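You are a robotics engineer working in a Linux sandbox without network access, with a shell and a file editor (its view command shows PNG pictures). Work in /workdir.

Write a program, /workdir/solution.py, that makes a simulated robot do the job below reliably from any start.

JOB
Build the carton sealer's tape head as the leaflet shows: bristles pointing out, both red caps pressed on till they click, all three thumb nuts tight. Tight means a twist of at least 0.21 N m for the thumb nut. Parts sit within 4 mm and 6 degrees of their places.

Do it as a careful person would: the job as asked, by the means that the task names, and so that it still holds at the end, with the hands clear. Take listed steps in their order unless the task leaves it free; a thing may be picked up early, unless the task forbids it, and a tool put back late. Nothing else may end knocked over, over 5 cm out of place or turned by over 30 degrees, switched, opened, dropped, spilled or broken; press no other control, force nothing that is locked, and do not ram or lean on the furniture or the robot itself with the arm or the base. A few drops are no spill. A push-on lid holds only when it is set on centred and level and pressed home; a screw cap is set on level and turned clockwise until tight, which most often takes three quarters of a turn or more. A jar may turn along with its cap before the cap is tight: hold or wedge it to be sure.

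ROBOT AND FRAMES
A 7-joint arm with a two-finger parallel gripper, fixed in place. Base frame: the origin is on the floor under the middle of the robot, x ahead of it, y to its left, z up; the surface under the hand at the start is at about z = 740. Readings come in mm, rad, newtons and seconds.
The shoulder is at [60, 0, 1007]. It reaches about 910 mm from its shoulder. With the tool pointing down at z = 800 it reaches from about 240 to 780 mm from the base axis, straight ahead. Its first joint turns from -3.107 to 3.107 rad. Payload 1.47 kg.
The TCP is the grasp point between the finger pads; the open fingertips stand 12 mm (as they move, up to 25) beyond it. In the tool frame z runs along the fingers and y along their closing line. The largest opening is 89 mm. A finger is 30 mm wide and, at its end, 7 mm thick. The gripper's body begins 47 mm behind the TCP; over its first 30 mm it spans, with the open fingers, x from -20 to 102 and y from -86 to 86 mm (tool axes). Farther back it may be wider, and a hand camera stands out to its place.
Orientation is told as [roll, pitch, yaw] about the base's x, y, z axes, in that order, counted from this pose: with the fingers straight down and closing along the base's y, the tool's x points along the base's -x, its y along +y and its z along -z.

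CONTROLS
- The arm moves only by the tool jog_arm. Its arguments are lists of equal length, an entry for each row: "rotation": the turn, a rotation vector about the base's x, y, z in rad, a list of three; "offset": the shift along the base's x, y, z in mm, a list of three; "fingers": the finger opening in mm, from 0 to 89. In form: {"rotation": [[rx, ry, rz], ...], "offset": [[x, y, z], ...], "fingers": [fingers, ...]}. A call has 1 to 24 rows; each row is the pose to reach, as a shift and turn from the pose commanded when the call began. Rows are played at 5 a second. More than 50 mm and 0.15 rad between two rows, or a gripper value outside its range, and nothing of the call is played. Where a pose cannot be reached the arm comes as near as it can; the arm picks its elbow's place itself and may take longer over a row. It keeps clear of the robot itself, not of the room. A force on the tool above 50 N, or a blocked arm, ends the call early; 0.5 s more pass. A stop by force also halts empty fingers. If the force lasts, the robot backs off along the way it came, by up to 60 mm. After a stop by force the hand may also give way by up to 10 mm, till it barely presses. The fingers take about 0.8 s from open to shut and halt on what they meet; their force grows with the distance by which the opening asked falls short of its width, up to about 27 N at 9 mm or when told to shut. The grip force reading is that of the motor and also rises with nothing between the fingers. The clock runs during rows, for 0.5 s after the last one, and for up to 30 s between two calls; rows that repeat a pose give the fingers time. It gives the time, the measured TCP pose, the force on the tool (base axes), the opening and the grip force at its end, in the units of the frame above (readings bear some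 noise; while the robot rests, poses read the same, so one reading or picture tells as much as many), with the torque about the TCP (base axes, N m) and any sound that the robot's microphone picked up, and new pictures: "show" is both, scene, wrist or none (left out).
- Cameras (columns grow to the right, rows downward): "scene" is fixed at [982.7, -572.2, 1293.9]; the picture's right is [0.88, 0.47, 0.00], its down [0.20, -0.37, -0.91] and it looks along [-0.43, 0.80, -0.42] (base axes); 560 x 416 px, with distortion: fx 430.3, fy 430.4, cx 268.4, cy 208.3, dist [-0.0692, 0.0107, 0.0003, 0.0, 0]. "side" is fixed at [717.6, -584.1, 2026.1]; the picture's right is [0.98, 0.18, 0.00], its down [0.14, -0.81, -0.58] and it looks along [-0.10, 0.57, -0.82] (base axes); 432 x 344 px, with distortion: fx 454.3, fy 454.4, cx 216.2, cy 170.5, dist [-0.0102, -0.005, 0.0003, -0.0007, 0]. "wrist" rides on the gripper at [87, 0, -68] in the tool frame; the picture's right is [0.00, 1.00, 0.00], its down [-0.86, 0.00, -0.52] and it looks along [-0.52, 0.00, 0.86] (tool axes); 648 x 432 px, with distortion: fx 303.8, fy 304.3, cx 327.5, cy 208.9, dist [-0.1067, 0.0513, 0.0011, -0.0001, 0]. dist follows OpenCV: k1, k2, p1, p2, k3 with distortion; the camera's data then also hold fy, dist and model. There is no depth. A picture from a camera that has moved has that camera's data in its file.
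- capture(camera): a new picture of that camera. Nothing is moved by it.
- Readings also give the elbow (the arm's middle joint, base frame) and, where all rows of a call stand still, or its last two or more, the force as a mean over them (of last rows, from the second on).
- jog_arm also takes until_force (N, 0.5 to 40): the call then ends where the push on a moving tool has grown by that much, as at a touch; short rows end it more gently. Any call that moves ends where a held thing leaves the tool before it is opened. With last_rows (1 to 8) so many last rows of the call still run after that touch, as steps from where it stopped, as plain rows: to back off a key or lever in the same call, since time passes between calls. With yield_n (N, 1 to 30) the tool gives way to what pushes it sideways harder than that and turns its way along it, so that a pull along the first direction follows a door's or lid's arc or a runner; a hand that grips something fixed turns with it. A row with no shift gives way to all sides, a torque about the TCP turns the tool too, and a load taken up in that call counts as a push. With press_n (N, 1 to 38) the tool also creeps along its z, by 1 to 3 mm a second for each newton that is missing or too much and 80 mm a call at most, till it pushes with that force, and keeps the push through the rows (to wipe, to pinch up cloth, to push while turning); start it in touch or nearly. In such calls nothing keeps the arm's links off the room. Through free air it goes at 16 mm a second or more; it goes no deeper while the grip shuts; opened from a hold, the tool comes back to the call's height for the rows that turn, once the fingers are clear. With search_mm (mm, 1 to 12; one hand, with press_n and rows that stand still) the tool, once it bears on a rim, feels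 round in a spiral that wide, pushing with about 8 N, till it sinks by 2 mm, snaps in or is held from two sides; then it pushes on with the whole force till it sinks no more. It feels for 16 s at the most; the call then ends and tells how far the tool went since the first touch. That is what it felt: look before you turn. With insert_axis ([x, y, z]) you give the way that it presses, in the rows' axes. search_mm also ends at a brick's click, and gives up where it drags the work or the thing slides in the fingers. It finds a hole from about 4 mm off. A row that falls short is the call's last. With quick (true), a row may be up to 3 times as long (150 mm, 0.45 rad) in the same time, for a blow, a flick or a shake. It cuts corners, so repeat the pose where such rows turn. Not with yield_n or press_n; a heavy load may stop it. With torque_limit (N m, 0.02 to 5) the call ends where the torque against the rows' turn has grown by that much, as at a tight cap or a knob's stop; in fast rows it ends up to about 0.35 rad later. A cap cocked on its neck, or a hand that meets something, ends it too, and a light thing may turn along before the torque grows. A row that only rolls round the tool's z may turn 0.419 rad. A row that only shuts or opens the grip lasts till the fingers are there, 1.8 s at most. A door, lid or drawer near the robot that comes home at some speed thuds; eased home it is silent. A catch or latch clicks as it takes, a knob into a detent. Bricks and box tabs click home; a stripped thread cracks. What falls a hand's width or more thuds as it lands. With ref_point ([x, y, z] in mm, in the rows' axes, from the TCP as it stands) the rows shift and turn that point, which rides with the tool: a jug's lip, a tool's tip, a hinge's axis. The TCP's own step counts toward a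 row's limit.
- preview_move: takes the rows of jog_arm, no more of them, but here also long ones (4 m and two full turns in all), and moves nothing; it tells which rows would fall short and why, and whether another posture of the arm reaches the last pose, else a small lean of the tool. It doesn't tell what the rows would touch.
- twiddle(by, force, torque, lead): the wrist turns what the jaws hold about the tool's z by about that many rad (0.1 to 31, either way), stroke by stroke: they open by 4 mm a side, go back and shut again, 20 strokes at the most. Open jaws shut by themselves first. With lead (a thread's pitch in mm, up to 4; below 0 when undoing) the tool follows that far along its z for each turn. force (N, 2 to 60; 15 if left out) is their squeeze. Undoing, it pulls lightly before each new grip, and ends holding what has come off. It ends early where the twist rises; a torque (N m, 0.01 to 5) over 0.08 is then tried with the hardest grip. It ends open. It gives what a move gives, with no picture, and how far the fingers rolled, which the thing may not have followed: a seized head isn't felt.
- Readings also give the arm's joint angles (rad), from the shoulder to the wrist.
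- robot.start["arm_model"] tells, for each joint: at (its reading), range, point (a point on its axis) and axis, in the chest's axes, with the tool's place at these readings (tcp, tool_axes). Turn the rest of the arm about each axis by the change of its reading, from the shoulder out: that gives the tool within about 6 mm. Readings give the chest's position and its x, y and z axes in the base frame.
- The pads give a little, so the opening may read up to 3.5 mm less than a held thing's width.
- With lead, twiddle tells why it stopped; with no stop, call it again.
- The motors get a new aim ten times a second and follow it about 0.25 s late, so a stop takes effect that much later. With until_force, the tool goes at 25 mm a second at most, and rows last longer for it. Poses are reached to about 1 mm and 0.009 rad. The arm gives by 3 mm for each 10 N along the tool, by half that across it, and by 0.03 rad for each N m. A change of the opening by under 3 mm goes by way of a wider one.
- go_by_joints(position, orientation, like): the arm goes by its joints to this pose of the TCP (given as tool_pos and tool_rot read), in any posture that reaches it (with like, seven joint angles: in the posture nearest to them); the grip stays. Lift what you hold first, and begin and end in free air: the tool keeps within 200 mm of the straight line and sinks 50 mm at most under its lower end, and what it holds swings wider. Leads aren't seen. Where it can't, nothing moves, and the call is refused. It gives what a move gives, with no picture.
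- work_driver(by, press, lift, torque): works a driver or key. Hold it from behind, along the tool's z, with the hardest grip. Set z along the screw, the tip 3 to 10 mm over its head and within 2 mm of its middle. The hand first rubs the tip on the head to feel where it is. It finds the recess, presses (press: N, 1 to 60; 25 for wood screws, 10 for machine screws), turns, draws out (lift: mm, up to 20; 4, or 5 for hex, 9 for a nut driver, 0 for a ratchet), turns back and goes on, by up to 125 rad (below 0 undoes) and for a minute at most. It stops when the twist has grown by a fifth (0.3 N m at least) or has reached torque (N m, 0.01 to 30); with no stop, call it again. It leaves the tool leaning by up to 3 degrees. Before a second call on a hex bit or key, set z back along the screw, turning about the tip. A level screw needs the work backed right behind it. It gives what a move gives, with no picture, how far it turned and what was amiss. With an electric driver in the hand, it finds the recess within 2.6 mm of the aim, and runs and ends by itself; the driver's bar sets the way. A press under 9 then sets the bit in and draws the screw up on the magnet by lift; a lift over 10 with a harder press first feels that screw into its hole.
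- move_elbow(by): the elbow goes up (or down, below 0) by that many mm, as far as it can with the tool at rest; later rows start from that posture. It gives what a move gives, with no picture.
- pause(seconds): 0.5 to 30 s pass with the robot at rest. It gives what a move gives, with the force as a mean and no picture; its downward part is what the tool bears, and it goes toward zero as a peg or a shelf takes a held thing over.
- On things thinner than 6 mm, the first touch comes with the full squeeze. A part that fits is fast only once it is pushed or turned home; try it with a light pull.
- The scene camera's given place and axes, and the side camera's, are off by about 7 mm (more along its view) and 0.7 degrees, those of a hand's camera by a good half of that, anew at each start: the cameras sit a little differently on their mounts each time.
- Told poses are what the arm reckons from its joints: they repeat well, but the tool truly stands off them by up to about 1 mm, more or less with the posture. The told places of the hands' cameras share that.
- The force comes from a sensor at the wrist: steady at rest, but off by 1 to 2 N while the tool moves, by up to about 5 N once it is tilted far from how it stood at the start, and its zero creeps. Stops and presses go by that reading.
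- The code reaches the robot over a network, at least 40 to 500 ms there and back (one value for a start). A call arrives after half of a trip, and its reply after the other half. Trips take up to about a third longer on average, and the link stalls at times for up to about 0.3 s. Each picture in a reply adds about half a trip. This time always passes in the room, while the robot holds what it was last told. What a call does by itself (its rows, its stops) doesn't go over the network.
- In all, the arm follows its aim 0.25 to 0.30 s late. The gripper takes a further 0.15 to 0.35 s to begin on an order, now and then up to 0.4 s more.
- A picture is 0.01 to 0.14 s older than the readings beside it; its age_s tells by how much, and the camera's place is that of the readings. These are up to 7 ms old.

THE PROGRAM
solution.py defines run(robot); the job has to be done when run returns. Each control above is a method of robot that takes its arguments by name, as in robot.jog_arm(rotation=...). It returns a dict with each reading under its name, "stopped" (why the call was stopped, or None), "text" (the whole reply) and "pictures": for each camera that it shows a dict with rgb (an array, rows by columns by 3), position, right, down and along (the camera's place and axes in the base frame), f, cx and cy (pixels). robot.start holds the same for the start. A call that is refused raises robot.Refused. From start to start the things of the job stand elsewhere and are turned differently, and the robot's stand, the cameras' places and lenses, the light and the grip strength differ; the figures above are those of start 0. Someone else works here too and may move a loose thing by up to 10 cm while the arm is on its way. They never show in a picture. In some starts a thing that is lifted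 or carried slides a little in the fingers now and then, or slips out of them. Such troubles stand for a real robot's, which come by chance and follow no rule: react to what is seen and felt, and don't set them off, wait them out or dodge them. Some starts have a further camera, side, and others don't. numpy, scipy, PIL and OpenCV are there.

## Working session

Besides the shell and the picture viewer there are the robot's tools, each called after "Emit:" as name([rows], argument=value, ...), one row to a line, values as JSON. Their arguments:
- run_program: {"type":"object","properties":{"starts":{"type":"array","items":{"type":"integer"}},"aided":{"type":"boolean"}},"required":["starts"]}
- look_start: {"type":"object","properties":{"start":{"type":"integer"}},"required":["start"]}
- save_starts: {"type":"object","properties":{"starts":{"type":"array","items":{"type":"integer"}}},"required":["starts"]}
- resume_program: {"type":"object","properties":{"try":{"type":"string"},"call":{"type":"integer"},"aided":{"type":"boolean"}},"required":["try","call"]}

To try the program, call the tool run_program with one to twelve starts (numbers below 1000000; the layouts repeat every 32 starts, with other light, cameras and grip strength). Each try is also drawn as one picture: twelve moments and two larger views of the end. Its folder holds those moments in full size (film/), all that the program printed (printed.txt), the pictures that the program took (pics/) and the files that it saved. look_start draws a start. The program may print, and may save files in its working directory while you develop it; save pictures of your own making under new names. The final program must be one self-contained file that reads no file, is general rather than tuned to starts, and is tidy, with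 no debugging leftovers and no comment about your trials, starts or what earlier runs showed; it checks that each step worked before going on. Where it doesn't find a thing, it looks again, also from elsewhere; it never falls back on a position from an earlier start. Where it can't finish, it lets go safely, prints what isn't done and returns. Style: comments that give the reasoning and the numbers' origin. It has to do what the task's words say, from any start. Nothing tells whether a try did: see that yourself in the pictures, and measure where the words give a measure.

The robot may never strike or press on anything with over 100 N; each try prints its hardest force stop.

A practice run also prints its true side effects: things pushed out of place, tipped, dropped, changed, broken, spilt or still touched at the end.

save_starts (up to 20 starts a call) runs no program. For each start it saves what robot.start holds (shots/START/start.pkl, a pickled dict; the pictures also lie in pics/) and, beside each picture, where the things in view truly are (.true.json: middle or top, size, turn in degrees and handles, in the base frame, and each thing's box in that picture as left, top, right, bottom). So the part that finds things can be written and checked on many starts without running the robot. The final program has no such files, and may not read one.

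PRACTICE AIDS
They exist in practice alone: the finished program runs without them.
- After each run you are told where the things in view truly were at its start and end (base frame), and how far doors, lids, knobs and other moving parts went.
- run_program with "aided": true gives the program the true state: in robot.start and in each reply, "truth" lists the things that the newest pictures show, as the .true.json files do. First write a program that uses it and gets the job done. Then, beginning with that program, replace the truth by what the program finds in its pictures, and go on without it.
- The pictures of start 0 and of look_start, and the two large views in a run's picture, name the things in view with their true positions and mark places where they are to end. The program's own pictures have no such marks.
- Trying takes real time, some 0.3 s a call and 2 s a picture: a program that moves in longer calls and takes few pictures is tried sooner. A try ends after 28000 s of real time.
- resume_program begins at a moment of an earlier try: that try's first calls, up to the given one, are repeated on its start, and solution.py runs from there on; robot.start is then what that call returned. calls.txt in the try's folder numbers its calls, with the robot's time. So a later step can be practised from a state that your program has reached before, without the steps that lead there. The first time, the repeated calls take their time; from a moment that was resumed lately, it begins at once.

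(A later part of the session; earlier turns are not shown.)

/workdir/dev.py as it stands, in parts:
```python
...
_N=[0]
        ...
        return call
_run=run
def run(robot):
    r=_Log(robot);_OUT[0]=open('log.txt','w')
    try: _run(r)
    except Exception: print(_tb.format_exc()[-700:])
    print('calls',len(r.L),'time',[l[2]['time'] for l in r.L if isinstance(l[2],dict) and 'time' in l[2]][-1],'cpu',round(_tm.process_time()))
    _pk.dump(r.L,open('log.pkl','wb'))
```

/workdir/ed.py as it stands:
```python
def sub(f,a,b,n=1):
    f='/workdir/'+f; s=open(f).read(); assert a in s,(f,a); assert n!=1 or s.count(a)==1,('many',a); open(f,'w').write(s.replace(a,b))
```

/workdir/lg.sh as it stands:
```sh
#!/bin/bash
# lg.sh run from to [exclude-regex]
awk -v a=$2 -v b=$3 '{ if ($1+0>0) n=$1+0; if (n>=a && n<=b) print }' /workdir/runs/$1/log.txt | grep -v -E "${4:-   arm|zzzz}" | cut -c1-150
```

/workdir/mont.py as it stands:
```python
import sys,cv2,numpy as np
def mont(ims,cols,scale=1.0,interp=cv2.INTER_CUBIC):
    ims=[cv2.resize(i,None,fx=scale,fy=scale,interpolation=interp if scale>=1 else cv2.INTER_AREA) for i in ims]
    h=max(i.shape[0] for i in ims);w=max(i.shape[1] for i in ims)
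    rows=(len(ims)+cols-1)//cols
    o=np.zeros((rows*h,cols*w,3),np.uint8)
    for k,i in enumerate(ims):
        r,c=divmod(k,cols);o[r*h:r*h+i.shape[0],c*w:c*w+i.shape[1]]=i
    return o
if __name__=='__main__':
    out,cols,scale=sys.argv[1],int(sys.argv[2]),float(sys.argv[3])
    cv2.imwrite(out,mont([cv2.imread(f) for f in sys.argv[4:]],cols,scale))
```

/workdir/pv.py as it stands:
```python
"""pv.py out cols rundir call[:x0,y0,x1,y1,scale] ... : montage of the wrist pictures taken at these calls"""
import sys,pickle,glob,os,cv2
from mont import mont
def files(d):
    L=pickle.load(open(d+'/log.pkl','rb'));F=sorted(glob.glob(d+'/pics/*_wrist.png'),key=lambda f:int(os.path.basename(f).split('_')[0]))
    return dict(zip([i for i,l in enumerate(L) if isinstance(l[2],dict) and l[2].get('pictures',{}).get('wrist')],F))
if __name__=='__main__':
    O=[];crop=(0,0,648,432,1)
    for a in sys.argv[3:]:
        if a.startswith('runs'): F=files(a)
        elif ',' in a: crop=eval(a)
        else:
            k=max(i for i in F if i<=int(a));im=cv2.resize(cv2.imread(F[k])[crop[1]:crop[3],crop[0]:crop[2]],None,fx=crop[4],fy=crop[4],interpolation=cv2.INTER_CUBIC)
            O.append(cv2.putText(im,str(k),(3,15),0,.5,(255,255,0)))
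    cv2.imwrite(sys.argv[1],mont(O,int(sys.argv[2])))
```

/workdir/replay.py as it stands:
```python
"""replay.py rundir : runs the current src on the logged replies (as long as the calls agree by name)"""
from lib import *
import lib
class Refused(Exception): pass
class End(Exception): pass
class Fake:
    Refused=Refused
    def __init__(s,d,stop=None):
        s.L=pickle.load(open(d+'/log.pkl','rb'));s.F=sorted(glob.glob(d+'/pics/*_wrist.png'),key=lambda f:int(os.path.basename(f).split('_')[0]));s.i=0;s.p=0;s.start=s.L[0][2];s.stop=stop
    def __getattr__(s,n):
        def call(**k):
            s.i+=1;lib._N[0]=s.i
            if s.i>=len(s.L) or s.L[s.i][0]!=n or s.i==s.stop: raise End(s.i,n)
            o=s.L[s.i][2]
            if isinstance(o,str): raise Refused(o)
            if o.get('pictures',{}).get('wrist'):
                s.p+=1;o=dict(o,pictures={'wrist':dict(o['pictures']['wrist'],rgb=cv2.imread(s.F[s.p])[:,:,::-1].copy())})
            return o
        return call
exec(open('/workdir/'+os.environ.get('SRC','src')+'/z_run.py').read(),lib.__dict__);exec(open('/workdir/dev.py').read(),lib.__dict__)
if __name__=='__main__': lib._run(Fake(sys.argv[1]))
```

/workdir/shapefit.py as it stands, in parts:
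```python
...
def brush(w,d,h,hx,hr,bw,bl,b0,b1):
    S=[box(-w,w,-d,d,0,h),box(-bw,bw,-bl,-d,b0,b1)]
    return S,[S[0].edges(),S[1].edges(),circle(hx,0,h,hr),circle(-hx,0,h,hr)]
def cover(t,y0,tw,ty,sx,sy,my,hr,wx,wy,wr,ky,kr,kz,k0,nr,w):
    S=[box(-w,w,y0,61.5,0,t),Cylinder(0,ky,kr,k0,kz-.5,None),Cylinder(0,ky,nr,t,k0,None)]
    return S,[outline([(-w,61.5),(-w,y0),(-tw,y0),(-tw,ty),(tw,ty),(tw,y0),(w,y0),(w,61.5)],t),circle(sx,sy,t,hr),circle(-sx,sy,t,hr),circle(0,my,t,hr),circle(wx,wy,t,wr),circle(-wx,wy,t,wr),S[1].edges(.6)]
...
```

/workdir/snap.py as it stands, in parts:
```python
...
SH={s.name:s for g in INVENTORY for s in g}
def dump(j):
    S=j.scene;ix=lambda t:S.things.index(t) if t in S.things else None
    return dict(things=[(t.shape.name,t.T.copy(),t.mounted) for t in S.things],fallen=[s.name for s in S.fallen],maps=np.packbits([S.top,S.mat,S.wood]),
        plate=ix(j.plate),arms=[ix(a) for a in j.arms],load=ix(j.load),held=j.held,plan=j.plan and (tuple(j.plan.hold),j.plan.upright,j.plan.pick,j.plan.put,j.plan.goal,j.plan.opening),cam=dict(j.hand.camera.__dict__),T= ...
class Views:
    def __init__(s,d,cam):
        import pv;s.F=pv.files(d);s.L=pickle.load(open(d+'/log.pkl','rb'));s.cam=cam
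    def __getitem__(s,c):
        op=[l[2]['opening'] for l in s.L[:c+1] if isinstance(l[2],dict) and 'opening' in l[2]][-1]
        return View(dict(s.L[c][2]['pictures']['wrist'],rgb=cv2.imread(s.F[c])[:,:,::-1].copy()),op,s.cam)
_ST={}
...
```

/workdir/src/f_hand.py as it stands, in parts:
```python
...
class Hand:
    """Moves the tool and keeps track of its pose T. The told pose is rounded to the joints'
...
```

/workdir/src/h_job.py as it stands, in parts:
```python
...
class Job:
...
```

Emit:
run_program(starts=[6,7,9,10,11,15], aided=true)

```text
start 6: the program ran to its end; ended at 2151 s after 660 calls; force stops 0; side effects: none; picture: runs/013_start6/film.png
truly, at the start (base frame, mm): tape head side plate middle [497.0, -113.0, 784.0], turned -106.0 degrees; black spacer middle [456.0, 103.0, 771.0], turned 113.0 degrees; black spacer middle [310.0, 328.0, 771.0], turned 56.0 degrees; black spacer middle [295.0, 269.0, 771.0], turned 21.0 degrees; white guide roller middle [552.0, 407.0, 767.0], turned 119.0 degrees; white guide roller middle [604.0, 400.0, 767.0], turned -161.0 degrees; knurled brass roller middle [367.0, 299.0, 776.0], turned -92.0 degrees; yellow swing arm middle [350.0, -482.0, 775.0], turned -86.0 degrees; orange rubber roller middle [343.0, 49.0, 765.0], turned -179.0 degrees; yellow swing arm middle [644.0, -233.0, 775.0], turned 86.0 degrees; orange rubber roller middle [317.0, 186.0, 765.0], turned -161.0 degrees; black link bar middle [331.0, -75.0, 759.0], turned -99.0 degrees; blue tape brush middle [542.0, -569.0, 770.0], turned 95.0 degrees; cover plate middle [664.0, -432.0, 771.0], turned 177.0 degrees; red retaining cap middle [660.0, 246.0, 748.0], turned 76.0 degrees; red retaining cap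 middle [642.0, -89.0, 748.0], turned 9.0 degrees
truly, at the end (base frame, mm): tape head side plate middle [498.0, -113.0, 784.0], turned -106.0 degrees; black spacer middle [570.0, -19.0, 780.0], turned -111.0 degrees; black spacer middle [494.0, -112.0, 780.0], turned -70.0 degrees; black spacer middle [511.0, -230.0, 780.0], turned -146.0 degrees; white guide roller middle [557.0, -55.0, 782.0], turned 164.0 degrees; white guide roller middle [518.0, -193.0, 782.0], turned 48.0 degrees; knurled brass roller middle [538.0, -124.0, 782.0], turned 63.0 degrees; yellow swing arm middle [454.0, -172.0, 784.0], turned -160.0 degrees; orange rubber roller middle [412.0, -187.0, 782.0], turned -149.0 degrees; yellow swing arm middle [491.0, -40.0, 784.0], turned 128.0 degrees; orange rubber roller middle [464.0, -5.0, 782.0], turned 146.0 degrees; black link bar middle [466.0, -104.0, 760.0], turned -105.0 degrees; blue tape brush middle [514.0, -271.0, 760.0], turned 162.0 degrees; cover plate middle [497.0, -113.0, 827.0], turned -105.0 degrees; red retaining cap middle [412.0, -187.0, 816.0], turned -62.0 degrees; red retaining cap middle [463.0, -4.0, 816.0], turned 2.0 degrees
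swing arm: CHAOS the held thing left the tool
tape brush: CHAOS the held thing left the tool
tape brush: the fingers cannot get at it
tape brush: the fingers cannot get at it
tape brush: the fingers cannot get at it
tape brush: the fingers cannot get at it
tape brush: the fingers cannot get at it
tape brush: the fingers cannot get at it
tape brush: the fingers cannot get at it
GAVE UP the tape brush could not be fitted
orange roller: CHAOS the held thing left the tool
red cap: CHAOS the held thing left the tool
red cap: none is in sight
brass roller: CHAOS the held thing left the tool
black spacer: CHAOS the held thing left the tool
black spacer: CHAOS the held thing left the tool
thumb nut: CHAOS the held thing left the tool
thumb nut: stands up to 0.25 N m
thumb nut: CHAOS the held thing left the tool
calls 661 time 2150.8 cpu 1103

start 7: the program ran to its end; ended at 604 s after 203 calls; force stops 0; side effects: none; picture: runs/013_start7/film.png
truly, at the start (base frame, mm): tape head side plate middle [544.0, -68.0, 784.0], turned -92.0 degrees; black spacer middle [436.0, 85.0, 771.0], turned -138.0 degrees; black spacer middle [625.0, 382.0, 771.0], turned 85.0 degrees; black spacer middle [470.0, 336.0, 771.0], turned 131.0 degrees; white guide roller middle [442.0, 22.0, 767.0], turned -168.0 degrees; white guide roller middle [276.0, 308.0, 776.0], turned -179.0 degrees; knurled brass roller middle [518.0, 153.0, 767.0], turned -164.0 degrees; yellow swing arm middle [354.0, -487.0, 775.0], turned -178.0 degrees; orange rubber roller middle [495.0, 244.0, 765.0], turned -22.0 degrees; yellow swing arm middle [387.0, -316.0, 775.0], turned 96.0 degrees; orange rubber roller middle [590.0, 167.0, 765.0], turned 137.0 degrees; black link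 bar middle [314.0, -53.0, 759.0], turned -88.0 degrees; blue tape brush middle [432.0, -204.0, 770.0], turned 119.0 degrees; cover plate middle [552.0, -382.0, 772.0], turned 86.0 degrees; red retaining cap middle [457.0, 426.0, 748.0], turned 167.0 degrees; red retaining cap middle [670.0, 328.0, 748.0], turned 97.0 degrees
truly, at the end (base frame, mm): tape head side plate middle [544.0, -68.0, 784.0], turned -92.0 degrees; black spacer middle [436.0, 85.0, 771.0], turned -138.0 degrees; black spacer middle [625.0, 382.0, 771.0], turned 85.0 degrees; black spacer middle [470.0, 336.0, 771.0], turned 131.0 degrees; white guide roller middle [442.0, 22.0, 767.0], turned -168.0 degrees; white guide roller middle [276.0, 308.0, 776.0], turned -179.0 degrees; knurled brass roller middle [518.0, 153.0, 767.0], turned -164.0 degrees; yellow swing arm middle [519.0, 0.0, 784.0], turned 143.0 degrees; orange rubber roller middle [495.0, 244.0, 765.0], turned -22.0 degrees; yellow swing arm middle [485.0, -203.0, 779.0], turned -141.0 degrees; orange rubber roller middle [590.0, 167.0, 765.0], turned 137.0 degrees; black link bar middle [314.0, -53.0, 759.0], turned -88.0 degrees; blue tape brush middle [420.0, -217.0, 770.0], turned 133.0 degrees; cover plate middle [552.0, -385.0, 772.0], turned 84.0 degrees; red retaining cap middle [457.0, 426.0, 748.0], turned 167.0 degrees; red retaining cap middle [670.0, 328.0, 748.0], turned 97.0 degrees
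swing arm: CHAOS the held thing left the tool
swing arm: CHAOS the held thing left the tool
swing arm: none is in sight
swing arm: none is in sight
swing arm: stopped in row 8: the held thing left the tool; the commanded pose is now the measured one
swing arm: none is in sight
swing arm: none is in sight
swing arm: none is in sight
swing arm: none is in sight
GAVE UP the swing arm could not be fitted
calls 204 time 603.7 cpu 326

start 9: the program ran to its end; ended at 3064 s after 1267 calls; force stops 0; side effects: none; picture: runs/013_start9/film.png
truly, at the start (base frame, mm): tape head side plate middle [568.0, -95.0, 784.0], turned -70.0 degrees; black spacer middle [563.0, 93.0, 771.0], turned -74.0 degrees; black spacer middle [405.0, 357.0, 771.0], turned -116.0 degrees; black spacer middle [372.0, 39.0, 771.0], turned 99.0 degrees; white guide roller middle [429.0, -116.0, 767.0], turned 79.0 degrees; white guide roller middle [585.0, 149.0, 767.0], turned -132.0 degrees; knurled brass roller middle [272.0, -132.0, 767.0], turned -171.0 degrees; yellow swing arm middle [304.0, -268.0, 775.0], turned 79.0 degrees; orange rubber roller middle [568.0, 283.0, 765.0], turned -16.0 degrees; yellow swing arm middle [527.0, -301.0, 775.0], turned 43.0 degrees; orange rubber roller middle [312.0, 238.0, 765.0], turned 12.0 degrees; black link bar middle [355.0, -100.0, 759.0], turned -94.0 degrees; blue tape brush middle [404.0, -501.0, 770.0], turned -126.0 degrees; cover plate middle [604.0, -537.0, 766.0], turned -49.0 degrees; red retaining cap middle [659.0, 222.0, 748.0], turned -21.0 degrees; red retaining cap middle [604.0, 336.0, 748.0], turned 62.0 degrees
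truly, at the end (base frame, mm): tape head side plate middle [568.0, -95.0, 784.0], turned -70.0 degrees; black spacer middle [565.0, -96.0, 802.0], turned 140.0 degrees; black spacer middle [647.0, -184.0, 780.0], turned 137.0 degrees; black spacer middle [573.0, 24.0, 780.0], turned 34.0 degrees; white guide roller middle [561.0, -128.0, 766.0], turned -152.0 degrees; white guide roller middle [583.0, -13.0, 782.0], turned -105.0 degrees; knurled brass roller middle [607.0, -81.0, 782.0], turned 159.0 degrees; yellow swing arm middle [520.0, -40.0, 784.0], turned 165.0 degrees; orange rubber roller middle [476.0, -29.0, 782.0], turned -107.0 degrees; yellow swing arm middle [565.0, -168.0, 784.0], turned -127.0 degrees; orange rubber roller middle [538.0, -204.0, 782.0], turned 67.0 degrees; black link bar middle [534.0, -107.0, 761.0], turned -71.0 degrees; blue tape brush middle [510.0, -116.0, 779.0], turned -70.0 degrees; cover plate middle [407.0, -352.0, 756.0], turned 0.0 degrees; red retaining cap middle [476.0, -29.0, 816.0], turned -160.0 degrees; red retaining cap middle [538.0, -204.0, 816.0], turned 101.0 degrees
swing arm: CHAOS the held thing left the tool
swing arm: none is in sight
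swing arm: CHAOS the held thing left the tool
link bar: CHAOS the held thing left the tool
tape brush: CHAOS the held thing left the tool
orange roller: CHAOS the held thing left the tool
red cap: CHAOS the held thing left the tool
red cap: CHAOS the held thing left the tool
white roller: CHAOS the held thing left the tool
white roller: CHAOS the held thing left the tool
white roller: none is in sight
white roller: none is in sight
white roller: the fingers cannot get at it
white roller: the fingers cannot get at it
white roller: the fingers cannot get at it
white roller: the fingers cannot get at it
white roller: the fingers cannot get at it
GAVE UP the white roller could not be fitted
brass roller: CHAOS the held thing left the tool
black spacer: CHAOS the held thing left the tool
black spacer: CHAOS the held thing left the tool
black spacer: CHAOS the held thing left the tool
black spacer: it is not on its seat
black spacer: it is not on its seat
black spacer: it is not on its seat
black spacer: it is not on its seat
black spacer: it is not on its seat
black spacer: it is not on its seat
black spacer: it is not on its seat
GAVE UP the black spacer could not be fitted
cover plate: CHAOS the held thing left the tool
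cover plate: it does not go onto its pin
cover plate: it does not go onto its pin
cover plate: it does not go onto its pin
cover plate: it does not go onto its pin
cover plate: it does not go onto its pin
cover plate: it does not go onto its pin
cover plate: it does not go onto its pin
GAVE UP the cover plate could not be fitted
calls 1268 time 3064.0 cpu 1470

start 10: the program ran to its end; ended at 561 s after 275 calls; force stops 0; side effects: none; picture: runs/013_start10/film.png
truly, at the start (base frame, mm): tape head side plate middle [469.0, 78.0, 784.0], turned 89.0 degrees; black spacer middle [462.0, 274.0, 780.0], turned -101.0 degrees; black spacer middle [584.0, 155.0, 771.0], turned 116.0 degrees; black spacer middle [429.0, 391.0, 780.0], turned 151.0 degrees; white guide roller middle [633.0, 28.0, 767.0], turned -4.0 degrees; white guide roller middle [721.0, 302.0, 767.0], turned 67.0 degrees; knurled brass roller middle [311.0, 390.0, 767.0], turned -156.0 degrees; yellow swing arm middle [433.0, -94.0, 775.0], turned -178.0 degrees; orange rubber roller middle [570.0, 257.0, 765.0], turned 178.0 degrees; yellow swing arm middle [571.0, -119.0, 775.0], turned 23.0 degrees; orange rubber roller middle [299.0, 246.0, 765.0], turned 36.0 degrees; black link bar middle [348.0, 84.0, 759.0], turned -97.0 degrees; blue tape brush middle [338.0, -201.0, 770.0], turned -125.0 degrees; cover plate middle [548.0, -307.0, 772.0], turned 160.0 degrees; red retaining cap middle [586.0, 340.0, 748.0], turned 107.0 degrees; red retaining cap middle [520.0, 348.0, 748.0], turned -51.0 degrees
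truly, at the end (base frame, mm): tape head side plate middle [469.0, 78.0, 784.0], turned 89.0 degrees; black spacer middle [462.0, 274.0, 780.0], turned -101.0 degrees; black spacer middle [584.0, 155.0, 771.0], turned 116.0 degrees; black spacer middle [429.0, 391.0, 780.0], turned 151.0 degrees; white guide roller middle [633.0, 28.0, 767.0], turned -4.0 degrees; white guide roller middle [721.0, 302.0, 767.0], turned 67.0 degrees; knurled brass roller middle [311.0, 390.0, 767.0], turned -156.0 degrees; yellow swing arm middle [550.0, -42.0, 751.0], turned 45.0 degrees; orange rubber roller middle [570.0, 257.0, 765.0], turned 178.0 degrees; yellow swing arm middle [494.0, 10.0, 798.0], turned -36.0 degrees; orange rubber roller middle [299.0, 246.0, 765.0], turned 36.0 degrees; black link bar middle [348.0, 84.0, 759.0], turned -97.0 degrees; blue tape brush middle [338.0, -201.0, 770.0], turned -125.0 degrees; cover plate middle [548.0, -307.0, 772.0], turned 160.0 degrees; red retaining cap middle [586.0, 340.0, 748.0], turned 107.0 degrees; red retaining cap middle [520.0, 348.0, 748.0], turned -51.0 degrees
swing arm: CHAOS the held thing left the tool
swing arm: it is not on its seat
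swing arm: it is not on its seat
swing arm: it is not on its seat
swing arm: it is not on its seat
swing arm: it is not on its seat
swing arm: it is not on its seat
swing arm: it is not on its seat
GAVE UP the swing arm could not be fitted
calls 276 time 560.6 cpu 203

start 11: the program ran to its end; ended at 821 s after 293 calls; force stops 0; side effects: none; picture: runs/013_start11/film.png
truly, at the start (base frame, mm): tape head side plate middle [539.0, -10.0, 784.0], turned 10.0 degrees; black spacer middle [521.0, 295.0, 771.0], turned -155.0 degrees; black spacer middle [329.0, 102.0, 771.0], turned 107.0 degrees; black spacer middle [526.0, 350.0, 771.0], turned -128.0 degrees; white guide roller middle [685.0, 228.0, 767.0], turned -33.0 degrees; white guide roller middle [367.0, 55.0, 767.0], turned 80.0 degrees; knurled brass roller middle [319.0, 339.0, 767.0], turned 57.0 degrees; yellow swing arm middle [321.0, -223.0, 775.0], turned 82.0 degrees; orange rubber roller middle [638.0, 412.0, 765.0], turned 35.0 degrees; yellow swing arm middle [642.0, -246.0, 775.0], turned -79.0 degrees; orange rubber roller middle [314.0, 434.0, 765.0], turned 156.0 degrees; black link bar middle [320.0, -45.0, 759.0], turned -96.0 degrees; blue tape brush middle [335.0, -427.0, 770.0], turned 105.0 degrees; cover plate middle [459.0, -291.0, 772.0], turned -95.0 degrees; red retaining cap middle [644.0, 117.0, 748.0], turned 126.0 degrees; red retaining cap middle [629.0, 188.0, 748.0], turned 32.0 degrees
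truly, at the end (base frame, mm): tape head side plate middle [539.0, -10.0, 784.0], turned 10.0 degrees; black spacer middle [521.0, 295.0, 771.0], turned -155.0 degrees; black spacer middle [329.0, 102.0, 771.0], turned 107.0 degrees; black spacer middle [526.0, 350.0, 771.0], turned -128.0 degrees; white guide roller middle [685.0, 228.0, 767.0], turned -33.0 degrees; white guide roller middle [367.0, 55.0, 767.0], turned 80.0 degrees; knurled brass roller middle [319.0, 339.0, 767.0], turned 57.0 degrees; yellow swing arm middle [606.0, -70.0, 780.0], turned -38.0 degrees; orange rubber roller middle [638.0, 412.0, 765.0], turned 35.0 degrees; yellow swing arm middle [477.0, -47.0, 784.0], turned -115.0 degrees; orange rubber roller middle [314.0, 434.0, 765.0], turned 156.0 degrees; black link bar middle [320.0, -45.0, 759.0], turned -96.0 degrees; blue tape brush middle [335.0, -427.0, 770.0], turned 105.0 degrees; cover plate middle [459.0, -291.0, 772.0], turned -95.0 degrees; red retaining cap middle [644.0, 117.0, 748.0], turned 126.0 degrees; red retaining cap middle [629.0, 188.0, 748.0], turned 32.0 degrees
swing arm: CHAOS the held thing left the tool
swing arm: none is in sight
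swing arm: none is in sight
swing arm: none is in sight
swing arm: none is in sight
swing arm: none is in sight
swing arm: none is in sight
swing arm: none is in sight
GAVE UP the swing arm could not be fitted
calls 294 time 821.0 cpu 463

start 15: the program ran to its end; ended at 2604 s after 965 calls; force stops 0; side effects: none; picture: runs/013_start15/film.png
truly, at the start (base frame, mm): tape head side plate middle [548.0, -129.0, 784.0], turned -90.0 degrees; black spacer middle [533.0, 233.0, 771.0], turned 70.0 degrees; black spacer middle [548.0, 175.0, 771.0], turned 126.0 degrees; black spacer middle [324.0, 230.0, 771.0], turned -109.0 degrees; white guide roller middle [374.0, -20.0, 767.0], turned 115.0 degrees; white guide roller middle [759.0, 214.0, 767.0], turned -36.0 degrees; knurled brass roller middle [604.0, 60.0, 767.0], turned -158.0 degrees; yellow swing arm middle [343.0, -383.0, 775.0], turned -89.0 degrees; orange rubber roller middle [315.0, 153.0, 765.0], turned -47.0 degrees; yellow swing arm middle [448.0, -156.0, 775.0], turned 90.0 degrees; orange rubber roller middle [568.0, 342.0, 765.0], turned -102.0 degrees; black link bar middle [326.0, -119.0, 759.0], turned -90.0 degrees; blue tape brush middle [401.0, -553.0, 770.0], turned -70.0 degrees; cover plate middle [524.0, -399.0, 772.0], turned -21.0 degrees; red retaining cap middle [344.0, 316.0, 748.0], turned -38.0 degrees; red retaining cap middle [606.0, 181.0, 748.0], turned 152.0 degrees
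truly, at the end (base frame, mm): tape head side plate middle [548.0, -129.0, 784.0], turned -90.0 degrees; black spacer middle [593.0, -19.0, 780.0], turned 117.0 degrees; black spacer middle [545.0, -129.0, 780.0], turned -168.0 degrees; black spacer middle [594.0, -238.0, 780.0], turned 151.0 degrees; white guide roller middle [590.0, -201.0, 782.0], turned -7.0 degrees; white guide roller middle [589.0, -57.0, 782.0], turned 15.0 degrees; knurled brass roller middle [590.0, -128.0, 782.0], turned -132.0 degrees; yellow swing arm middle [521.0, -195.0, 784.0], turned -147.0 degrees; orange rubber roller middle [485.0, -35.0, 782.0], turned 177.0 degrees; yellow swing arm middle [522.0, -61.0, 784.0], turned 146.0 degrees; orange rubber roller middle [483.0, -220.0, 782.0], turned -127.0 degrees; black link bar middle [514.0, -128.0, 760.0], turned -91.0 degrees; blue tape brush middle [487.0, -129.0, 779.0], turned -91.0 degrees; cover plate middle [536.0, -288.0, 797.0], turned -45.0 degrees; red retaining cap middle [483.0, -220.0, 816.0], turned 165.0 degrees; red retaining cap middle [485.0, -35.0, 816.0], turned 149.0 degrees
swing arm: CHAOS the held thing left the tool
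orange roller: CHAOS the held thing left the tool
orange roller: CHAOS the held thing left the tool
red cap: CHAOS the held thing left the tool
red cap: CHAOS the held thing left the tool
red cap: none is in sight
red cap: none is in sight
red cap: none is in sight
red cap: none is in sight
red cap: none is in sight
red cap: none is in sight
red cap: none is in sight
GAVE UP the red cap could not be fitted
white roller: CHAOS the held thing left the tool
black spacer: CHAOS the held thing left the tool
black spacer: stopped in row 1: the held thing left the tool; the commanded pose is now the measured one
black spacer: CHAOS the held thing left the tool
black spacer: CHAOS the held thing left the tool
black spacer: stopped in row 17: the held thing left the tool; the commanded pose is now the measured one
cover plate: CHAOS the held thing left the tool
cover plate: none is in sight
cover plate: none is in sight
cover plate: none is in sight
cover plate: none is in sight
cover plate: none is in sight
cover plate: none is in sight
cover plate: none is in sight
GAVE UP the cover plate could not be fitted
calls 966 time 2604.1 cpu 1124
```

```bash
cd /workdir; export OMP_NUM_THREADS=1 OPENBLAS_NUM_THREADS=1; cp -r src runs/013_src; cp chaos.py runs/013_src/chaos.txt
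python3 - <<'E'
from ed import sub
# store states live in the dev harness
s=open('snap.py').read();a=s.index('def dump(j):');b=s.index('class Views')
d=s[a:b]
sub('dev.py','_run=run\n',d+'''_J=[];_ST={}
if not hasattr(Job,'_dev'):
    Job._dev=True;_oi=Job.__init__;_ol=Hand.look
    def _init(s,r): _oi(s,r);_J.append(s)
    def _look(s): v=_ol(s);_ST[_N[0]]=dump(_J[-1]);return v
    Job.__init__=_init;Hand.look=_look
_run=run
''')
sub('dev.py',"    _pk.dump(r.L,open('log.pkl','wb'))","    _pk.dump(r.L,open('log.pkl','wb'));_pk.dump(_ST,open('states.pkl','wb'))")
sub('replay.py',"exec(open('/workdir/dev.py').read(),lib.__dict__)","os.environ.get('RUN') and exec(open(os.environ['RUN']).read(),lib.__dict__);exec(open('/workdir/dev.py').read(),lib.__dict__)")
sub('replay.py',"s.start=s.L[0][2];","s.start=dict(s.L[0][2],pictures={'wrist':dict(rgb=cv2.imread(s.F[0])[:,:,::-1])});")
E
(for s in "10 100" "11 120" "7 204" "6 150" "15 700" "9 420"; do echo $s; done | xargs -P 2 -L1 sh -c 'RUN=runs/013_src/chaos.txt SRC=runs/013_src python3 snap.py runs/013_start$0 $1' > /tmp/snap.log 2>&1 &)
for s in 6 7 9 10 11 15; do echo "-- $s"; grep -E 'CHAOS [0-9]|found: \[\(|GAVE|stopped in row.*left' runs/013_start$s/log.txt | awk '$1+0>35 || $1==">>"' | sed 's/  */ /g; s/found: //' | cut -c1-60 | tr '\n' ';' | cut -c1-1900; echo; done
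```

```text
-- 6
 53 CHAOS 9 16; 64 [('swing a', 456, -269, 778, 0.07, 0.72)];105 CHAOS 12 28;116 [('tape br', 514, -270, 760, 1.42, 0.88)];>> GAVE UP the tape brush could not be fitted;217 CHAOS 7 10;230 [('orange ', 410, 29, 758, 1.57, 0.89)];293 CHAOS 9 21;304 [('red cap', 665, 50, 749, 1.57, 0.94)];337 [('red cap', 384, -495, 748, 0.0, 0.96)];390 CHAOS 2 18;401 [('brass r', 436, 306, 762, 1.59, 0.73)];437 CHAOS 3 7;448 [('black s', 539, 24, 771, 0.0, 0.85)];487 CHAOS 9 15;498 [('black s', 508, 65, 749, 1.57, 0.85)];553 CHAOS 8 15;564 [('thumb n', 592, 55, 747, 3.14, 0.91)];594 CHAOS 8 20;605 [('thumb n', 623, 23, 747, 0.0, 0.92)];

-- 7
 40 CHAOS 9 15; 51 [('swing a', 465, -82, 760, 1.6, 0.84)]; 73 CHAOS 11 28; 84 [('swing a', 500, -233, 756, 1.49, 0.66)]; 84 [('tape br', 430, -226, 770, 0.0, 0.86)]; 93 [('swing a', 500, -233, 756, 1.5, 0.69)];102 [('swing a', 500, -233, 756, 1.49, 0.69)];>> swing arm: stopped in row 8: the held thing left the tool;145 [('swing a', 501, -218, 784, 0.02, 0.61)];145 [('tape br', 421, -218, 770, 0.0, 0.8)];154 [('swing a', 500, -219, 779, 0.01, 0.59)];189 [('swing a', 499, -217, 786, 0.07, 0.59)];198 [('swing a', 498, -218, 785, 0.05, 0.59)];>> GAVE UP the swing arm could not be fitted;

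-- 9
 40 CHAOS 11 22; 73 [('swing a', 555, -163, 783, 0.0, 0.88)]; 79 CHAOS 8 23; 90 [('swing a', 548, -177, 782, 0.0, 0.88)];111 CHAOS 2 12;124 [('link ba', 356, -101, 758, 0.04, 0.84)];145 CHAOS 15 18;156 [('tape br', 477, -149, 755, 1.58, 0.93)];206 CHAOS 6 19;217 [('orange ', 419, 167, 774, 0.0, 0.96)];238 CHAOS 13 19;249 [('red cap', 515, 1, 757, 0.01, 0.95)];270 CHAOS 8 19;281 [('red cap', 658, 40, 748, 0.0, 0.92)];302 CHAOS 6 13;313 [('white r', 463, -95, 751, 1.57, 0.94)];334 CHAOS 12 23;345 [('white r', 266, -216, 751, 1.57, 0.74)];356 [('white r', 261, -63, 751, 1.57, 0.58)];391 [('white r', 973, 214, 751, 1.57, 0.62)];>> GAVE UP the white roller could not be fitted;452 CHAOS 8 15;465 [('brass r', 497, -167, 753, 1.57, 0.87)];486 CHAOS 15 19;497 [('black s', 604, 71, 749, 1.57, 0.81)];518 CHAOS 1 19;529 [('black s', 405, 356, 771, 0.0, 0.85)];550 CHAOS 3 24;561 [('black s', 548, 54, 749, 1.57, 0.79)];>> GAVE UP the black spacer could not be fitted;808 CHAOS 7 16;819 [('cover p', 636, -309, 768, 0.04, 0.96)];>> GAVE UP the cover plate could not be fitted;

-- 10
 40 CHAOS 21 35; 52 [('swing a', 546, -39, 755, 1.76, 0.85)];>> GAVE UP the swing arm could not be fitted;

-- 11
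 55 CHAOS 20 23;>> GAVE UP the swing arm could not be fitted;

-- 15
 55 CHAOS 6 9; 66 [('swing a', 523, -231, 782, 0.0, 0.89)];122 CHAOS 6 10;133 [('orange ', 450, 36, 774, 0.0, 0.94)];155 CHAOS 9 20;166 [('orange ', 628, 99, 758, 1.57, 0.91)];202 CHAOS 3 12;213 [('red cap', 604, 162, 748, 0.0, 0.94)];236 CHAOS 24 27;>> GAVE UP the red cap could not be fitted;479 CHAOS 5 16;490 [('white r', 409, -46, 751, 1.57, 0.95)];558 CHAOS 2 7;569 [('black s', 618, 55, 749, 1.57, 0.84)];>> black spacer: stopped in row 1: the held thing left the t;586 [('black s', 619, 55, 749, 1.57, 0.83)];608 CHAOS 4 19;619 [('black s', 560, 12, 749, 1.57, 0.79)];648 CHAOS 14 27;661 [('black s', 575, 88, 748, 1.6, 0.85)];>> black spacer: stopped in row 17: the held thing left the ;690 [('black s', 572, 182, 749, 1.57, 0.82)];725 CHAOS 8 14;>> GAVE UP the cover plate could not be fitted;
```

```bash
cd /workdir && python3 pv.py v/a.png 3 '0,0,648,432,0.9' runs/013_start6 114 116 runs/013_start7 82 145 runs/013_start9 343 345 runs/013_start11 64 runs/013_start15 245 734; ./lg.sh 013_start10 52 98 '   arm|plate|error'
```

```text
 52   found: [('swing a', 546, -39, 755, 1.76, 0.85)]
 54 close look True [0.5 -0.0 0.0 0 -0 1]
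 54 plan True [-0.3 489.7 800.4 -0 0 -785] [0.1 400.6 808.6 -0 -0 -2174] 40 22.01 9.19
 56 shut 22.00 22 28.20 [0.1 -0.2 0.7]
 57 gripped 0.89 [-0.2 0.1 0.0 4 -0 -2]
 60   held 0.83 [-0.2 -0.1 0.1 -1 2 2]
 62   held 0.83 [-0.1 -0.0 0.0 1 -1 1]
 63 entry True -5.00 [0 0 -1.2]
 64 down 23.16 [0 0.2 -0.6] stopped in row 10: the force on the tool
 67 seated False 0.41 [0.4 0.0 0.0 -10 -3 1]
 69 seated False 0.46 [0.0 0.4 -0.3 10 3 3]
 70 TROUBLE [0.1 401.3 942.8 -4 4 221] 191.30
>> swing arm: it is not on its seat
 79 close look True [0.3 -0.3 0.0 -0 -0 -1]
 79 plan True [0.1 400.4 831.1 -23 -9 785] [0.1 400.4 809.0 1 1 785] 40 14.51 9.26
 81 shut 22.00 22 28.10 [0.7 -0.1 -0.3]
 82 gripped 0.86 [-0.0 -0.3 -0.1 -0 -2 3]
 85   held 0.60 [-0.1 -0.2 0.2 3 1 -17]
 85   SLID 0.87 [-0.9 -0.1 0.1 0 -20 -33]
 87   held 0.82 [-0.0 0.0 0.0 0 -0 -0]
 88 entry True -5.00 [0.3 -0.1 -1.4]
 89 down 23.54 [0.2 0.1 -1.5] stopped in row 10: the force on the tool
 92 seated False 0.47 [0.0 -0.2 0.0 -6 -2 13]
 94 seated False 0.46 [-0.2 -0.7 -0.1 -11 6 2]
 95 TROUBLE [0.1 400.0 942.2 14 -11 756] 238.10
>> swing arm: it is not on its seat
```

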